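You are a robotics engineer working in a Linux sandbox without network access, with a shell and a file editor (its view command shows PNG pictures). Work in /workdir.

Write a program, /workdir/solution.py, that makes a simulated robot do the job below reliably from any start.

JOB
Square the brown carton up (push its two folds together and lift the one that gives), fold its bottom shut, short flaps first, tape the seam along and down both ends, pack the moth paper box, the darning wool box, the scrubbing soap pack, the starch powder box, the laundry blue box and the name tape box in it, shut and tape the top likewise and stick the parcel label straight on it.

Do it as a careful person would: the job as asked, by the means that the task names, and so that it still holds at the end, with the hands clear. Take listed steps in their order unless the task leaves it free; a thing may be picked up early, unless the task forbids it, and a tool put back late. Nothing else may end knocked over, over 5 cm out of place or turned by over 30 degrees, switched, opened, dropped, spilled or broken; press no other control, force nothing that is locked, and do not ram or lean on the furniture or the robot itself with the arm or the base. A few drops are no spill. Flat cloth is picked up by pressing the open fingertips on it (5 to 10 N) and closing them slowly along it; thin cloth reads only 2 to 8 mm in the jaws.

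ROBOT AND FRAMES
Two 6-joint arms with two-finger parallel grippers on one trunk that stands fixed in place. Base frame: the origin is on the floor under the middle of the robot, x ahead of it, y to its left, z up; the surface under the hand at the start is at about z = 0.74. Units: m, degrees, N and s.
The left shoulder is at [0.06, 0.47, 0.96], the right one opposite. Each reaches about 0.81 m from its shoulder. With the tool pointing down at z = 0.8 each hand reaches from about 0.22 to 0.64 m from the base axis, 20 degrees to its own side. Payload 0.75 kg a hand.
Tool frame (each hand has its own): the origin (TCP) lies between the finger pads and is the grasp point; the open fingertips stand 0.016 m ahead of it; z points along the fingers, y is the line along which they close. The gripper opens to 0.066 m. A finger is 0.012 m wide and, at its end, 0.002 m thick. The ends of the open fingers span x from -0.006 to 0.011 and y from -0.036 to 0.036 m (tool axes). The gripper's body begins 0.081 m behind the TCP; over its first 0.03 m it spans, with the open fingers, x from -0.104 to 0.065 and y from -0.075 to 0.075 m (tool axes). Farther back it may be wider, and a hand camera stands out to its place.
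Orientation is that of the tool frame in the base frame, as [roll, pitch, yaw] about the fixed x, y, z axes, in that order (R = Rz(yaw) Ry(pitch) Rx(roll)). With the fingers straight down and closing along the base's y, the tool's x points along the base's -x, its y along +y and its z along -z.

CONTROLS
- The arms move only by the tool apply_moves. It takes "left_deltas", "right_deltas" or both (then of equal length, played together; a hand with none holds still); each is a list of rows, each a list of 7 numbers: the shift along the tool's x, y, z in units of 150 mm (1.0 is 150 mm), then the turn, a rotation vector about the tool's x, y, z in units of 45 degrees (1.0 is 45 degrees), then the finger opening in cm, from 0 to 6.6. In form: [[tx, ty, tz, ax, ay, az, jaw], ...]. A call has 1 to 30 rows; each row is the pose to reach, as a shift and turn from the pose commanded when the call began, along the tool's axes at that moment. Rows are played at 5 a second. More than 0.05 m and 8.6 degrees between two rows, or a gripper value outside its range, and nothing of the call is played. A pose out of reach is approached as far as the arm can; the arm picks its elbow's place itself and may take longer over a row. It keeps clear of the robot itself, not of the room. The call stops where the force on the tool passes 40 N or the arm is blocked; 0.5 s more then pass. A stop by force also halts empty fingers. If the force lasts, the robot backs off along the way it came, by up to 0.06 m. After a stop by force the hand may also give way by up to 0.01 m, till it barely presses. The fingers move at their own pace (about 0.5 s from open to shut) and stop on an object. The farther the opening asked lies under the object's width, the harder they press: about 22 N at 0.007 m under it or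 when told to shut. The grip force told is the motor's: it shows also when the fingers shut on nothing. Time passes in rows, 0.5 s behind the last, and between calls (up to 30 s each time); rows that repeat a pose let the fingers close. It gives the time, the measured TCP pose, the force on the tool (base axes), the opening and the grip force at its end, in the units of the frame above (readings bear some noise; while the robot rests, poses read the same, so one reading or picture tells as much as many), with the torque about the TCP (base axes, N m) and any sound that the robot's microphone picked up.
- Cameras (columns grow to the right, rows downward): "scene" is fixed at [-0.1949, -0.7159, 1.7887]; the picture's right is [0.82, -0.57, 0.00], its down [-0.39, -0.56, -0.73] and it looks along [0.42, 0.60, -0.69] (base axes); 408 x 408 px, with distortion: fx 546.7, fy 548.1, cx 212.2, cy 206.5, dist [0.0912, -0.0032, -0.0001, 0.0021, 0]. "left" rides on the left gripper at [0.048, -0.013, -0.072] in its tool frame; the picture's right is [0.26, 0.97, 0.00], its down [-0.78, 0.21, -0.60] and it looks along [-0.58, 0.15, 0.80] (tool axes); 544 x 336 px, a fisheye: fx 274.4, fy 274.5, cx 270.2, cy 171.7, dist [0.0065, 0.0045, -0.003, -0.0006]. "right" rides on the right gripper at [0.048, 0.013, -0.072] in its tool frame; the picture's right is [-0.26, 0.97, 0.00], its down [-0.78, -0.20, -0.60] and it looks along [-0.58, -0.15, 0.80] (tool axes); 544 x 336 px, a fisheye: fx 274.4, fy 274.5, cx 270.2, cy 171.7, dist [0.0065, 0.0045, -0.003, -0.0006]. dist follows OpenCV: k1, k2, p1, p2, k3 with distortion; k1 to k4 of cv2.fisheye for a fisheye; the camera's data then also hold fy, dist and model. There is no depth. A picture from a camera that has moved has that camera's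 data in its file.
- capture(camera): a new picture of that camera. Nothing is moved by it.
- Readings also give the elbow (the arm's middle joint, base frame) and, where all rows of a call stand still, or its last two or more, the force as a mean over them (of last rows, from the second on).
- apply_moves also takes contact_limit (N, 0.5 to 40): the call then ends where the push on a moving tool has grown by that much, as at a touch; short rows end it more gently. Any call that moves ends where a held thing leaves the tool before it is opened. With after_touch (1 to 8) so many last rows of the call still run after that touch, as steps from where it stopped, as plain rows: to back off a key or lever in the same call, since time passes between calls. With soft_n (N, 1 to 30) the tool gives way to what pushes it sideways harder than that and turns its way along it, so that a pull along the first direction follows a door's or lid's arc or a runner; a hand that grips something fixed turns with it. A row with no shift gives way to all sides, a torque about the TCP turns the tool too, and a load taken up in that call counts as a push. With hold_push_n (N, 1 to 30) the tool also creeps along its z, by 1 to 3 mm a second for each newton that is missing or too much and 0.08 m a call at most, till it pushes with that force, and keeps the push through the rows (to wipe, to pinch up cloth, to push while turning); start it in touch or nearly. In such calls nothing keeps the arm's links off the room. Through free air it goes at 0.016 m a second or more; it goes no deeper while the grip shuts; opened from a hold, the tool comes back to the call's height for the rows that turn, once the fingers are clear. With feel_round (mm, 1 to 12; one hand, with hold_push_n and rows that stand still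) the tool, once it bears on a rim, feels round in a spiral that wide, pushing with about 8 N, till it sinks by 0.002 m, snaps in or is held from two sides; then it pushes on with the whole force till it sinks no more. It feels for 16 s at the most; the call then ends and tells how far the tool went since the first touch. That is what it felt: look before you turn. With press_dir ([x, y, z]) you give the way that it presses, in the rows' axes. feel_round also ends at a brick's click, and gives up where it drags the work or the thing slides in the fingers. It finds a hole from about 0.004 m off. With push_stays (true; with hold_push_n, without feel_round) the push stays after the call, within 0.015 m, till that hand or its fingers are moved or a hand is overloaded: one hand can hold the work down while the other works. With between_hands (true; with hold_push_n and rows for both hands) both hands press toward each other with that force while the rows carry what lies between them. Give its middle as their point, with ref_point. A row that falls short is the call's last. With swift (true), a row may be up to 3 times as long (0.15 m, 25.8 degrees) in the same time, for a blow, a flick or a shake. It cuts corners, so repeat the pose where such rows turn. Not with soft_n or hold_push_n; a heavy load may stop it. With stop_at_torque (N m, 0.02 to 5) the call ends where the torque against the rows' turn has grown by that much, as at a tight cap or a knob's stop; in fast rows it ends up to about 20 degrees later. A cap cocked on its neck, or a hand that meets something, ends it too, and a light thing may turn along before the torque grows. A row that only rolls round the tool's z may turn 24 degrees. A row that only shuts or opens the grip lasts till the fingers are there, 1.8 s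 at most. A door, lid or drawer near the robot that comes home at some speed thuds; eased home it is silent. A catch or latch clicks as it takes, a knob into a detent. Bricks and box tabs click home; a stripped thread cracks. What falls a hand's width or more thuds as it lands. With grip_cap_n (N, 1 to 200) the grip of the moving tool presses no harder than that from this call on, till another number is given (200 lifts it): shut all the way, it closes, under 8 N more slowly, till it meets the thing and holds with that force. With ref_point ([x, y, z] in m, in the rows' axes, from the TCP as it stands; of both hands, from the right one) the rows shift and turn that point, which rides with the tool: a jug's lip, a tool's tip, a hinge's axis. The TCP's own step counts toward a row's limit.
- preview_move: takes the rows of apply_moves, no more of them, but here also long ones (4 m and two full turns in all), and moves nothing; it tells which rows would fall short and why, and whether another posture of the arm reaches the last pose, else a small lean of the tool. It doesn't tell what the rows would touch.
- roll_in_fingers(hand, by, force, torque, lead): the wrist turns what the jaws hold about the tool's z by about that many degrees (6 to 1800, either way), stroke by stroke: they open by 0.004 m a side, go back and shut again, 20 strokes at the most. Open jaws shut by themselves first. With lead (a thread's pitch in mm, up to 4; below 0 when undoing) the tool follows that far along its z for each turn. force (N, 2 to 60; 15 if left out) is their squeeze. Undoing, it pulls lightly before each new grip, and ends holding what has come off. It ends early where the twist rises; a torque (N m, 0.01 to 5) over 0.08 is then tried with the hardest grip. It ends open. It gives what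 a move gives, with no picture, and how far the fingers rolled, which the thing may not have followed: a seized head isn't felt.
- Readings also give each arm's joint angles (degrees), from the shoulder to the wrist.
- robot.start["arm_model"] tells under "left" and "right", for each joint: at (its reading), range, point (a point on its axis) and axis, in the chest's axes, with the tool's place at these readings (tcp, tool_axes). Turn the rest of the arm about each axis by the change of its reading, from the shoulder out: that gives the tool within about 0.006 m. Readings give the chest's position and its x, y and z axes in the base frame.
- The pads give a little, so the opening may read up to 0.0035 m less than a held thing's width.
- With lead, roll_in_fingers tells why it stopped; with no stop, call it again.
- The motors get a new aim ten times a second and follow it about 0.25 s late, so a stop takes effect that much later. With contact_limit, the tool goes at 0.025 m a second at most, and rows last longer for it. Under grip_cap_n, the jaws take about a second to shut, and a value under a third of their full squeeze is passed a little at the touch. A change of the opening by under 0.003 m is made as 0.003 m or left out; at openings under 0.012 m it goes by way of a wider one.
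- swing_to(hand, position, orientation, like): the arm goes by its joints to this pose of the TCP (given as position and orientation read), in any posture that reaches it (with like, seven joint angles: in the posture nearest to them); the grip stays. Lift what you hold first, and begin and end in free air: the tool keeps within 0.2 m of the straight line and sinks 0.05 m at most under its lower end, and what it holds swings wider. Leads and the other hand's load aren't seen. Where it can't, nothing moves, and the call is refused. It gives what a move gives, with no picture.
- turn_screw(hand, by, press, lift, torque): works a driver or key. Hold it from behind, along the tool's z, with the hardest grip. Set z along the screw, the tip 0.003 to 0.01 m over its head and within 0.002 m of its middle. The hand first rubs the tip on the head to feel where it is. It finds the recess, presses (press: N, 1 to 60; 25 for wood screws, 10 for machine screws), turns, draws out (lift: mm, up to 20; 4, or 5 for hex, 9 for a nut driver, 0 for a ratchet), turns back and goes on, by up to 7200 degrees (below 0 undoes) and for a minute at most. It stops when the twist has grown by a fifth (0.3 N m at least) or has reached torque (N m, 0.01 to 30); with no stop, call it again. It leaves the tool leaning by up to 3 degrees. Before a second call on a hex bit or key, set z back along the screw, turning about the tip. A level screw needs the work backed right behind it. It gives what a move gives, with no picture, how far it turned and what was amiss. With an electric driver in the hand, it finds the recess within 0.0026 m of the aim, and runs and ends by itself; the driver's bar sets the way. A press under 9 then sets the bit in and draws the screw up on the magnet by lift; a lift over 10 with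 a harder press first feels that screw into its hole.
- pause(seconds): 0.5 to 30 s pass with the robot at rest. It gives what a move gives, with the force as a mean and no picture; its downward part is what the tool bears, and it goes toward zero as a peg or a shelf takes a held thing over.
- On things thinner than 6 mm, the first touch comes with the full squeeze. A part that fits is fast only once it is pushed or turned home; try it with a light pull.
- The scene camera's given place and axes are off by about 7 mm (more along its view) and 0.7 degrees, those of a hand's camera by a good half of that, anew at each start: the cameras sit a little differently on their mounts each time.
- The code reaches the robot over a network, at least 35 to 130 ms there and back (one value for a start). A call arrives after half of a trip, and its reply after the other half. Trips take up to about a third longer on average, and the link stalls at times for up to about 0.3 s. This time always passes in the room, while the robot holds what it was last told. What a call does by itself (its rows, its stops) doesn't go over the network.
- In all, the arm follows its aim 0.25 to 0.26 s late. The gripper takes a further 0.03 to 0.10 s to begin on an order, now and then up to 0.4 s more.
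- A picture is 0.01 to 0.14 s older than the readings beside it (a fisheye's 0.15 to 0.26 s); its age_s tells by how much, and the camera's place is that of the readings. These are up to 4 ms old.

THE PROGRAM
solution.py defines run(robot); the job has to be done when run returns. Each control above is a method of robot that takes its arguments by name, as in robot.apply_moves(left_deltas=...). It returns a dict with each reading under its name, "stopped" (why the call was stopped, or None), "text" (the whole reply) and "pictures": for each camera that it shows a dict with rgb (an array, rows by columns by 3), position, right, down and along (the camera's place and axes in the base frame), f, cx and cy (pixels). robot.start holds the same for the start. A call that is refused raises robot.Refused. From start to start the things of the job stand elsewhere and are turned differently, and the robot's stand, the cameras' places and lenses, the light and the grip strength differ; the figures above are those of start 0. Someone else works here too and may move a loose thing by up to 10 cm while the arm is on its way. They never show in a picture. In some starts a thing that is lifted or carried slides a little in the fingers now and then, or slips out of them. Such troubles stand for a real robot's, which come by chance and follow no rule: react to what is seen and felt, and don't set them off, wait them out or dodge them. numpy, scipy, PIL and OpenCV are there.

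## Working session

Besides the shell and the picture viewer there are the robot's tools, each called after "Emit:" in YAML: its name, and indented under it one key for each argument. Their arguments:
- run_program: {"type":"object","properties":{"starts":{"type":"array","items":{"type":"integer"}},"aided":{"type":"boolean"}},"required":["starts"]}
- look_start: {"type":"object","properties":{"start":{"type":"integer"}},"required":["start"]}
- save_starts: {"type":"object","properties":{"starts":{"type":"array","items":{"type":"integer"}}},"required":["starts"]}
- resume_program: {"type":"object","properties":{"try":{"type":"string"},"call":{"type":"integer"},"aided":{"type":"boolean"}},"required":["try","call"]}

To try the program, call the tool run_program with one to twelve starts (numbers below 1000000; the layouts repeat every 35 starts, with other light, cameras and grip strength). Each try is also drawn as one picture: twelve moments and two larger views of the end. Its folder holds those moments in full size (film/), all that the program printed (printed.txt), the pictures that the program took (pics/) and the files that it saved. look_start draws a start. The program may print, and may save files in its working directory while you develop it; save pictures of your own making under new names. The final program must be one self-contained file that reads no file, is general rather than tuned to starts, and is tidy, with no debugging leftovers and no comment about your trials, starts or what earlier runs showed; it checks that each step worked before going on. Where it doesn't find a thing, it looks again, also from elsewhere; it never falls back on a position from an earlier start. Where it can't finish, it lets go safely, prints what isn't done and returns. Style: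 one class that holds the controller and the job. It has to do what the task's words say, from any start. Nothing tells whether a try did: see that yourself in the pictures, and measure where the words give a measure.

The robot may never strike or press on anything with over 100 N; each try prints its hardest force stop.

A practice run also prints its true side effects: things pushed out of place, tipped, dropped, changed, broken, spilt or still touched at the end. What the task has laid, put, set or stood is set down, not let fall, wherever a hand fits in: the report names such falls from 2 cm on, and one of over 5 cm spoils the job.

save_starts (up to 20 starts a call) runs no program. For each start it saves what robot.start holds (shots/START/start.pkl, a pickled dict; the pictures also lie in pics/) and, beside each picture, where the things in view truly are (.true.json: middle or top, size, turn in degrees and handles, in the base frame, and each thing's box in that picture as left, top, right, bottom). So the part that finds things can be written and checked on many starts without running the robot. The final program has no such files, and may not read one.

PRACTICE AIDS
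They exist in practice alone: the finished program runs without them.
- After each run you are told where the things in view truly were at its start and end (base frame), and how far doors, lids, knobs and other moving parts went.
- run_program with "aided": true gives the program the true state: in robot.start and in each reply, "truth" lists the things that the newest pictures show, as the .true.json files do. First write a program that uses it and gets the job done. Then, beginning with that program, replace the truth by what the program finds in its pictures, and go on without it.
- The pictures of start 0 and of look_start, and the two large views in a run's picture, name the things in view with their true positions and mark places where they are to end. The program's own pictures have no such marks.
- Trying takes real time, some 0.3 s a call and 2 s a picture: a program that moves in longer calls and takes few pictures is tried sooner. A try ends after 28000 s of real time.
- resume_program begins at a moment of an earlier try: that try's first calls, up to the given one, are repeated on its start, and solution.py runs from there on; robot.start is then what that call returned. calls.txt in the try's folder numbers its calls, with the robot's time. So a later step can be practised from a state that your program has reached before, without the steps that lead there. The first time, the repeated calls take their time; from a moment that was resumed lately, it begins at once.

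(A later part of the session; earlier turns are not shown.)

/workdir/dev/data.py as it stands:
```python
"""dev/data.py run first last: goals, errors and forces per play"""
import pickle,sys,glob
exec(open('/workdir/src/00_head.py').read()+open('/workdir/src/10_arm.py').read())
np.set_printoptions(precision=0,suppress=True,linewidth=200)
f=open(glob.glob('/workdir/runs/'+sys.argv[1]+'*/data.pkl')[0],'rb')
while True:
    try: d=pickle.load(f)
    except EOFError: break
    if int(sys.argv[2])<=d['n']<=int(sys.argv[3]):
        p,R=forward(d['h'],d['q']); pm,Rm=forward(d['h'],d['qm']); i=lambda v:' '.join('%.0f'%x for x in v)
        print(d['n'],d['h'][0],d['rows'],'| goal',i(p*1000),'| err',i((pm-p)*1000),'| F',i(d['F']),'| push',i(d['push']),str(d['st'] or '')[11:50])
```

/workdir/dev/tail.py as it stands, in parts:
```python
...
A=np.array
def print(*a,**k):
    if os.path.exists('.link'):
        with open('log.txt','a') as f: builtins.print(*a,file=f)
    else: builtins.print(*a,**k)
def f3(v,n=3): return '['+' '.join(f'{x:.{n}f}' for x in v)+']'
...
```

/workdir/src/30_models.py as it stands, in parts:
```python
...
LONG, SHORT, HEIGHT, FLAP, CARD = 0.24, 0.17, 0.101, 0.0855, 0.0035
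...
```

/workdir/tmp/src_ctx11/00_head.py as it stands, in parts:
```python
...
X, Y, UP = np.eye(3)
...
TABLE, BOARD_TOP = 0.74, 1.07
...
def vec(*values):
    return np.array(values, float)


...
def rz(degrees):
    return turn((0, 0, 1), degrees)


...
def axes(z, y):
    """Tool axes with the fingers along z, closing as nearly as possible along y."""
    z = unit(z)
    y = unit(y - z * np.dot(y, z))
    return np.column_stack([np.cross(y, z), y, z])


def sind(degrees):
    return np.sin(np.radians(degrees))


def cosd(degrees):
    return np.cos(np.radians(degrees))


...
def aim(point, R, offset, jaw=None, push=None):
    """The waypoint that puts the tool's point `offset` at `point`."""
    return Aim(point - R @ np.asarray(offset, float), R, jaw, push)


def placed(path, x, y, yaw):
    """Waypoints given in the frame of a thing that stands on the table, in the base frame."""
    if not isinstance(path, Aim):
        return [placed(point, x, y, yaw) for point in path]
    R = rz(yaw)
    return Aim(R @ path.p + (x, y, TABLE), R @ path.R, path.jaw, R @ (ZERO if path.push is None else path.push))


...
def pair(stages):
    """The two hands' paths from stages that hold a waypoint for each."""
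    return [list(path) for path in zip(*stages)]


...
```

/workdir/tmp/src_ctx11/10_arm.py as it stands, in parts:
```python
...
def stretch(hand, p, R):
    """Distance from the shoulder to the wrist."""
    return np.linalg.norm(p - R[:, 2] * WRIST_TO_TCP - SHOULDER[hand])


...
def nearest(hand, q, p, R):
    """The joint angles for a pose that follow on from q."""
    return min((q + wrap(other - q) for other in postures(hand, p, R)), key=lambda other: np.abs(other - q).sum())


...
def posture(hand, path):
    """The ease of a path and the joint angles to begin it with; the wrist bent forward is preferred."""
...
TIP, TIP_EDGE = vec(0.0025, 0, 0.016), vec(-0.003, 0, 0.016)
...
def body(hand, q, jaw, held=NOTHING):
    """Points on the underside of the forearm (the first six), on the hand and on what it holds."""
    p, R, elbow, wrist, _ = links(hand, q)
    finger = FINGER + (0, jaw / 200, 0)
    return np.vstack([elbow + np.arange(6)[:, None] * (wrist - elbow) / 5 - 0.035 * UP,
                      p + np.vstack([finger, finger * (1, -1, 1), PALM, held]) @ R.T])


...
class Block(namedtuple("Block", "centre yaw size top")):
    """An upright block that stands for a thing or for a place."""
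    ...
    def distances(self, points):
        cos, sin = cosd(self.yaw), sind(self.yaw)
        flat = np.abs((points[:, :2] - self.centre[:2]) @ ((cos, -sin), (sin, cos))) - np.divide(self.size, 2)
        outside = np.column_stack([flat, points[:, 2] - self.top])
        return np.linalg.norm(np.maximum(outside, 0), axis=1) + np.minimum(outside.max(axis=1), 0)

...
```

```bash
cd /workdir; cat > tmp/t4.py <<'E'
exec(open('/workdir/dev/off.py').read())
def couple(az,dist,lever,h,lean):
    point = rz(az) @ vec(dist, lever, 0)
    return [aim(side * point + h * UP, axes(vec(0, -side*sind(lean), -cosd(lean)), side * X), TIP, 0) for side in (1, -1)]
for rim in (.1865,.103):
  for bx,by in ((.38,.015),(.405,.035),(.36,.0)):
    for lever,lean in ((.09,45),(.07,45),(.07,52),(.06,52)):
        azs=np.arange(4,185,10)
        path=[placed(couple(a,SHORT/2+.0055+.008*abs(cosd(a)),lever,rim-.03,lean),bx,by,0) for a in azs]
        L,R=pair(path); eL,qL=posture('left',L); eR,qR=posture('right',R); gaps=[]; cg=[]
        for a,l,r in zip(azs,L,R):
            qL=nearest('left',qL,l.p,l.R); qR=nearest('right',qR,r.p,r.R)
            bl,br=body('left',qL,0),body('right',qR,0); gaps.append(cdist(bl,br).min())
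            blk=Block(vec(bx,by),a-90,(LONG+2*CARD,SHORT+2*CARD),TABLE+rim+.002)
            cg.append(min(blk.distances(bl).min(),blk.distances(br).min()))
        print(rim,bx,by,lever,lean,'ease %.1f %.1f'%(eL,eR),'stretch %.3f'%max(stretch('right',r.p,r.R) for r in R),'gap %.3f'%min(gaps),'carton',f3(A(cg[::3])*1000,0),'Lend',f3(qL,0))
E
python3 tmp/t4.py; grep -rn "meet the robot" runs/103_start36/log.txt | head -3 | cut -c1-120; python3 dev/data.py 103_start36 881 890
```

```text
0.1865 0.38 0.015 0.09 45 ease 1.0 -0.2 stretch 0.603 gap 0.033 carton [-2 2 1 -1 2 1 -19] Lend [60 29 90 47 29 -65]
0.1865 0.38 0.015 0.07 45 ease 1.0 0.5 stretch 0.590 gap 0.037 carton [-3 2 1 -1 2 1 -19] Lend [59 26 95 50 28 -70]
0.1865 0.38 0.015 0.07 52 ease 1.0 1.0 stretch 0.575 gap 0.037 carton [-3 5 2 -1 3 2 -22] Lend [58 25 100 75 26 -94]
0.1865 0.38 0.015 0.06 52 ease 1.0 1.0 stretch 0.569 gap 0.040 carton [-4 5 2 -1 3 2 -22] Lend [57 24 102 76 26 -96]
0.1865 0.405 0.035 0.09 45 ease 1.0 -1.8 stretch 0.634 gap 0.022 carton [-2 2 1 -1 2 -2 -24] Lend [56 28 91 50 31 -70]
0.1865 0.405 0.035 0.07 45 ease 1.0 -1.1 stretch 0.621 gap 0.024 carton [-3 2 1 -1 2 1 -22] Lend [55 25 96 53 31 -75]
0.1865 0.405 0.035 0.07 52 ease 1.0 -0.4 stretch 0.607 gap 0.033 carton [-3 5 2 -1 3 2 -26] Lend [54 25 101 74 29 -97]
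0.1865 0.405 0.035 0.06 52 ease 1.0 -0.1 stretch 0.600 gap 0.040 carton [-4 5 2 -1 3 2 -22] Lend [53 24 103 76 29 -99]
0.1865 0.36 0.0 0.09 45 ease 1.0 1.0 stretch 0.579 gap 0.034 carton [-2 2 1 -1 2 1 -19] Lend [63 29 88 44 27 -60]
0.1865 0.36 0.0 0.07 45 ease 1.0 1.0 stretch 0.565 gap 0.037 carton [-3 2 1 -1 2 1 -19] Lend [62 26 94 48 26 -65]
0.1865 0.36 0.0 0.07 52 ease 1.0 1.0 stretch 0.550 gap 0.037 carton [-3 5 2 -1 3 2 -22] Lend [61 26 99 74 23 -91]
0.1865 0.36 0.0 0.06 52 ease 1.0 1.0 stretch 0.544 gap 0.040 carton [-4 5 2 -1 3 2 -22] Lend [61 25 101 76 23 -94]
0.103 0.38 0.015 0.09 45 ease 1.0 0.1 stretch 0.596 gap 0.034 carton [-2 2 1 -1 2 1 -19] Lend [60 38 92 67 22 -88]
0.103 0.38 0.015 0.07 45 ease 1.0 0.8 stretch 0.583 gap 0.037 carton [-3 2 1 -1 2 1 -19] Lend [59 35 97 73 22 -95]
0.103 0.38 0.015 0.07 52 ease 1.0 1.0 stretch 0.571 gap 0.037 carton [-3 5 2 -1 3 2 -22] Lend [58 36 101 100 25 -122]
0.103 0.38 0.015 0.06 52 ease 1.0 1.0 stretch 0.564 gap 0.040 carton [-4 5 2 -1 3 2 -22] Lend [57 35 104 102 26 -124]
0.103 0.405 0.035 0.09 45 ease 1.0 -1.4 stretch 0.628 gap 0.025 carton [-2 2 1 -1 2 0 -19] Lend [56 37 93 68 25 -92]
0.103 0.405 0.035 0.07 45 ease 1.0 -0.8 stretch 0.615 gap 0.027 carton [-3 2 1 -1 2 1 -19] Lend [55 35 98 73 25 -98]
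0.103 0.405 0.035 0.07 52 ease 1.0 -0.3 stretch 0.602 gap 0.036 carton [-3 5 2 -1 3 2 -23] Lend [54 35 102 97 28 -122]
0.103 0.405 0.035 0.06 52 ease 1.0 0.0 stretch 0.596 gap 0.040 carton [-4 5 2 -1 3 2 -22] Lend [53 34 104 98 29 -124]
0.103 0.36 0.0 0.09 45 ease 1.0 1.0 stretch 0.571 gap 0.034 carton [-2 2 1 -1 2 1 -19] Lend [63 38 91 65 20 -84]
0.103 0.36 0.0 0.07 45 ease 1.0 1.0 stretch 0.558 gap 0.037 carton [-3 2 1 -1 2 1 -19] Lend [62 36 96 72 20 -91]
0.103 0.36 0.0 0.07 52 ease 1.0 1.0 stretch 0.546 gap 0.037 carton [-3 5 2 -1 3 2 -22] Lend [61 36 101 102 23 -122]
0.103 0.36 0.0 0.06 52 ease 1.0 1.0 stretch 0.539 gap 0.040 carton [-4 5 2 -1 3 2 -22] Lend [61 35 103 105 23 -125]
212:  >> 885 left hand out of reach, approached as far as the arm can: row 3 (row 3: the arm would meet the robot's body
213:  >> 886 left hand out of reach, approached as far as the arm can: row 1 (row 1: the arm would meet the robot's body
214:  >> 887 left hand out of reach, approached as far as the arm can: row 1 (row 1: the arm would meet the robot's body
882 l 43 | goal 245 157 907 | err 1 2 -1 | F 1 -0 -0 | push 0 0 0 
884 r 34 | goal 360 -180 907 | err -1 1 -2 | F -1 -0 1 | push 0 0 0 
885 l 3 | goal 249 140 849 | err 0 0 0 | F -0 0 3 | push 0 0 0 h
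885 r 3 | goal 358 -161 832 | err 0 0 0 | F -2 -1 1 | push 0 0 0 h
886 l 9 | goal 249 139 848 | err -0 0 0 | F -2 -0 2 | push 0 0 0 h
886 r 9 | goal 355 -154 825 | err 0 0 0 | F 0 -1 1 | push 0 0 0 h
887 l 14 | goal 249 139 848 | err 0 0 0 | F 0 1 3 | push 0 0 0 h
887 r 14 | goal 346 -147 824 | err -0 -0 0 | F 1 1 -1 | push 0 0 0 h
888 l 25 | goal 249 139 848 | err 0 0 0 | F -1 1 0 | push 0 0 0 h
888 r 25 | goal 348 -145 825 | err 0 -0 0 | F 2 0 -2 | push 0 0 0 h
889 l 16 | goal 249 139 848 | err -0 0 0 | F -1 1 2 | push 0 0 0 h
889 r 16 | goal 350 -141 824 | err 0 -0 0 | F 3 0 -3 | push 0 0 0 h
890 l 6 | goal 367 203 927 | err -1 -4 -1 | F -2 -0 -0 | push 0 0 0 
890 r 6 | goal 393 -173 927 | err -3 3 4 | F 3 1 -1 | push 0 0 0 
```

```bash
cd /workdir; wc -l src/*.py; cat src/00_head.py src/10_arm.py
```

```text
   112 src/00_head.py
   163 src/10_arm.py
   218 src/20_camera.py
   128 src/30_models.py
   146 src/35_poses.py
   255 src/40_control.py
   186 src/50_sight.py
   293 src/60_job.py
   212 src/62_square.py
   184 src/64_seal.py
   172 src/66_pack.py
     4 src/90_run.py
  2073 total
"""Square up, tape, pack, shut and label a carton with two arms."""
import itertools
import re
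from collections import namedtuple
from functools import partial
from types import SimpleNamespace

import cv2
import numpy as np
from scipy.spatial.distance import cdist
from scipy.spatial.transform import Rotation

HANDS = ("left", "right")
OTHER = {"left": "right", "right": "left"}
X, Y, UP = np.eye(3)
ZERO = np.zeros(3)
TABLE, BOARD_TOP = 0.74, 1.07

# A waypoint: TCP position, tool axes, opening (cm) and wanted push (N). None keeps the last value.
Aim = namedtuple("Aim", "p R jaw push", defaults=(None, None, None, None))


class Failed(Exception):
    """A step of the job did not work."""


# ---------------------------------------------------------------- geometry

def vec(*values):
    return np.array(values, float)


def unit(v):
    return np.asarray(v, float) / np.linalg.norm(v)


def turn(axis, degrees):
    return cv2.Rodrigues(unit(axis) * np.radians(degrees))[0]


def rx(degrees):
    return turn((1, 0, 0), degrees)


def ry(degrees):
    return turn((0, 1, 0), degrees)


def rz(degrees):
    return turn((0, 0, 1), degrees)


def rotvec(R):
    """Rotation vector in degrees."""
    return np.degrees(Rotation.from_matrix(R).as_rotvec())


def from_rotvec(degrees):
    return cv2.Rodrigues(np.radians(np.asarray(degrees, float)))[0]


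def axes(z, y):
    """Tool axes with the fingers along z, closing as nearly as possible along y."""
    z = unit(z)
    y = unit(y - z * np.dot(y, z))
    return np.column_stack([np.cross(y, z), y, z])


def sind(degrees):
    return np.sin(np.radians(degrees))


def cosd(degrees):
    return np.cos(np.radians(degrees))


def wrap(degrees, period=360):
    return (degrees + period / 2) % period - period / 2


def heading(v):
    return np.degrees(np.arctan2(v[1], v[0]))


def aim(point, R, offset, jaw=None, push=None):
    """The waypoint that puts the tool's point `offset` at `point`."""
    return Aim(point - R @ np.asarray(offset, float), R, jaw, push)


def placed(path, x, y, yaw):
    """Waypoints given in the frame of a thing that stands on the table, in the base frame."""
    if not isinstance(path, Aim):
        return [placed(point, x, y, yaw) for point in path]
    R = rz(yaw)
    return Aim(R @ path.p + (x, y, TABLE), R @ path.R, path.jaw, R @ (ZERO if path.push is None else path.push))


def raised(point, height, jaw=None):
    return point._replace(p=point.p + height * UP, jaw=point.jaw if jaw is None else jaw)


def pair(stages):
    """The two hands' paths from stages that hold a waypoint for each."""
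    return [list(path) for path in zip(*stages)]


def leaning(degrees):
    """Tool axes with the fingers down and toward +x, the hand's camera on the +x side."""
    return axes(vec(sind(degrees), 0, -cosd(degrees)), -Y)


DOWN = axes(-UP, Y)


# ---------------------------------------------------------------- arm model

SIDE = {"left": -1, "right": 1}
SHOULDER = {hand: vec(0.06, -0.47 * side, 0.96) for hand, side in SIDE.items()}
UPPER_ARM, FOREARM, WRIST_TO_TCP, ELBOW_OFFSET = 0.3059, 0.3, 0.2, 11.31
REACH = 0.601
JOINT_MIN, JOINT_MAX = vec(-175, -104, 2, -175, -105, -175), vec(175, 70, 178, 175, 126, 175)
JOINT_STIFFNESS = vec(86, 290, 300, 45, 93, 20)
JOINT_FRICTION, FRICTION_PER_SAG = vec(0.28, 0.21, 0.57, 0.19, 0.2, 0.41), vec(0, 0.45, 0, 1, 0, 0)
SLACK = vec(1.5, 1.8, 1.45, 0.4, 0.2, 0.5)  # share of the friction that a small reversal has to overcome


def links(hand, q):
    """TCP, tool axes, elbow, wrist and the six joint axes."""
    side = SIDE[hand]
    waist = rz(side * q[0])
    elbow = SHOULDER[hand] + waist @ ry(q[1] + ELBOW_OFFSET)[:, 2] * UPPER_ARM
    forearm = waist @ ry(q[1] + q[2])
    wrist = elbow + forearm[:, 2] * FOREARM
    rolled = forearm @ rz(side * q[3])
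    R = rolled @ ry(q[4]) @ rz(side * q[5])
    hinges = np.array([side * UP, waist[:, 1], waist[:, 1], side * forearm[:, 2], rolled[:, 1], side * R[:, 2]])
    return wrist + R[:, 2] * WRIST_TO_TCP, R, elbow, wrist, hinges


def forward(hand, q):
    return links(hand, q)[:2]


def stretch(hand, p, R):
    """Distance from the shoulder to the wrist."""
    return np.linalg.norm(p - R[:, 2] * WRIST_TO_TCP - SHOULDER[hand])


def postures(hand, p, R):
    """Both wrist postures for a pose; a pose out of reach is drawn in."""
    side = SIDE[hand]
    w = p - R[:, 2] * WRIST_TO_TCP - SHOULDER[hand]
    d = np.clip(np.linalg.norm(w), 0.06, REACH)
    waist, dip = heading(w), np.degrees(np.arctan2(np.hypot(w[0], w[1]), w[2]))
    upper = np.degrees(np.arccos((UPPER_ARM ** 2 + d * d - FOREARM ** 2) / (2 * UPPER_ARM * d)))
    lower = np.degrees(np.arccos((FOREARM ** 2 + d * d - UPPER_ARM ** 2) / (2 * FOREARM * d)))
    shoulder = dip - upper - ELBOW_OFFSET
    M = (rz(waist) @ ry(dip + lower)).T @ R
    bend = np.degrees(np.arccos(np.clip(M[2, 2], -1, 1)))
    roll, twist = heading(M[:, 2]), np.degrees(np.arctan2(M[2, 1], -M[2, 0]))
    return [vec(side * waist, shoulder, dip + lower - shoulder, side * wrap(roll + flip), sign * bend,
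                side * wrap(twist + flip)) for sign, flip in ((1, 0), (-1, 180))]


def nearest(hand, q, p, R):
    """The joint angles for a pose that follow on from q."""
    return min((q + wrap(other - q) for other in postures(hand, p, R)), key=lambda other: np.abs(other - q).sum())


def margin(q):
    return min((q - JOINT_MIN).min(), (JOINT_MAX - q).min())


def ease(hand, start, path):
    """How well the arm follows a path from these joint angles: 1 is with ease, below 0 it cannot."""
    q, least = start, 1.0
    for a, b in zip([path[0], *path], path):
        spin = rotvec(a.R.T @ b.R)
        count = 1 + int(max(np.linalg.norm(b.p - a.p) / 0.04, np.linalg.norm(spin) / 12))
        for t in np.arange(1, count + 1) / count:
            p, R = a.p + t * (b.p - a.p), a.R @ from_rotvec(t * spin)
            q = nearest(hand, q, p, R)
            least = min(least, margin(q) / 10, (abs(q[4]) - 6) / 10, (REACH - 0.002 - stretch(hand, p, R)) / 0.02)
    return least


def posture(hand, path):
    """The ease of a path and the joint angles to begin it with; the wrist bent forward is preferred."""
    options = []
    for q in postures(hand, path[0].p, path[0].R):
        options.append((ease(hand, q, path), q))
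        if options[-1][0] > 0.8:
            break
    return max(options, key=lambda option: option[0] + 0.1 * (option[1][4] > 0))


def yielding(hand, q, force, offset=(0, 0, 0)):
    """How far the joints give, in degrees, to a force on the tool's point `offset`."""
    p, R, elbow, wrist, hinges = links(hand, q)
    levers = p + R @ np.asarray(offset, float) - np.array([SHOULDER[hand]] * 2 + [elbow] + [wrist] * 3)
    return np.degrees(np.cross(hinges, levers) @ force / JOINT_STIFFNESS)


def sag(hand, q):
    """How far the joints give, in degrees, to the arm's own weight."""
    _, R, elbow, wrist, hinges = links(hand, q)
    shoulder, z = SHOULDER[hand], R[:, 2]
    levers = np.array([UP, 0.86 * (elbow - shoulder) + 2.06 * (wrist - shoulder) + 0.25 * z,
                       1.74 * (wrist - elbow), 0.5 * z, 0.37 * z, UP])
    return np.einsum("ij,ij->i", hinges, np.cross(levers, -UP))


# Points of the hand in its tool frame: the tip of the shut fingers, one finger's outside, and the rest.
TIP, TIP_EDGE = vec(0.0025, 0, 0.016), vec(-0.003, 0, 0.016)
FINGER = np.array([(x, y, z) for xs, y, z in (((-0.003, 0.008), 0.002, 0.016), ((-0.013, 0.015), 0.015, -0.015),
                                              ((-0.022, 0.025), 0.024, -0.04)) for x in xs])
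PALM = np.array([(x, y, z) for x in (-0.034, 0.019) for y in (-0.075, 0, 0.075) for z in (-0.072, -0.105)]
                + [(x, y, z) for x, zs in ((-0.104, (-0.087, -0.13)), (0.065, (-0.065, -0.1)))
                   for y in (-0.025, 0.025) for z in zs]
                + [(x, y, z) for x in (-0.03, 0.03) for y in (-0.035, 0.035) for z in (-0.16, -0.23)])
NOTHING = np.zeros((0, 3))
READY = vec(0, -25, 110)
ASIDE = vec(0, -30, 115, 0, 85, 0)
JOINT_SWEEP = vec(1, 1, 1, 0.5, 0.5, 0.25)


def body(hand, q, jaw, held=NOTHING):
    """Points on the underside of the forearm (the first six), on the hand and on what it holds."""
    p, R, elbow, wrist, _ = links(hand, q)
    finger = FINGER + (0, jaw / 200, 0)
    return np.vstack([elbow + np.arange(6)[:, None] * (wrist - elbow) / 5 - 0.035 * UP,
                      p + np.vstack([finger, finger * (1, -1, 1), PALM, held]) @ R.T])


def clearances(hand, points, blocks):
    """How far an arm's points stay from its own shoulder and from each block."""
    return np.array([np.linalg.norm(points[6:] - SHOULDER[hand], axis=1).min() - 0.11,
                     *(block.distances(points).min() for block in blocks)])


def merit(hand, path, blocks):
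    """How well an arm follows a path among blocks: 1 is with ease, below 0 it cannot."""
    if max(stretch(hand, point.p, point.R) for point in path) > REACH:
        return -1
    least, q = posture(hand, path)
    for point in path if least > 0 else []:
        q = nearest(hand, q, point.p, point.R)
        least = min(least, clearances(hand, body(hand, q, point.jaw or 0), blocks).min() / 0.008)
    return least


def sweep(change):
    """A measure of how far a change of the joints moves the hand."""
    return np.abs(change * JOINT_SWEEP).max(axis=-1)


class Block(namedtuple("Block", "centre yaw size top")):
    """An upright block that stands for a thing or for a place."""

    @property
    def pose(self):
        return self.centre[0], self.centre[1], self.yaw

    def distances(self, points):
        cos, sin = cosd(self.yaw), sind(self.yaw)
        flat = np.abs((points[:, :2] - self.centre[:2]) @ ((cos, -sin), (sin, cos))) - np.divide(self.size, 2)
        outside = np.column_stack([flat, points[:, 2] - self.top])
        return np.linalg.norm(np.maximum(outside, 0), axis=1) + np.minimum(outside.max(axis=1), 0)

    def footprint(self):
        along, across = np.meshgrid(*(np.linspace(-size / 2, size / 2, 2 + int(size / 0.025)) for size in self.size))
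        return np.column_stack([along.ravel(), across.ravel(), 0 * along.ravel()]) @ rz(self.yaw).T + (*self.centre[:2], 0)

    def gap(self, other):
        return other.distances(self.footprint()).min()
```

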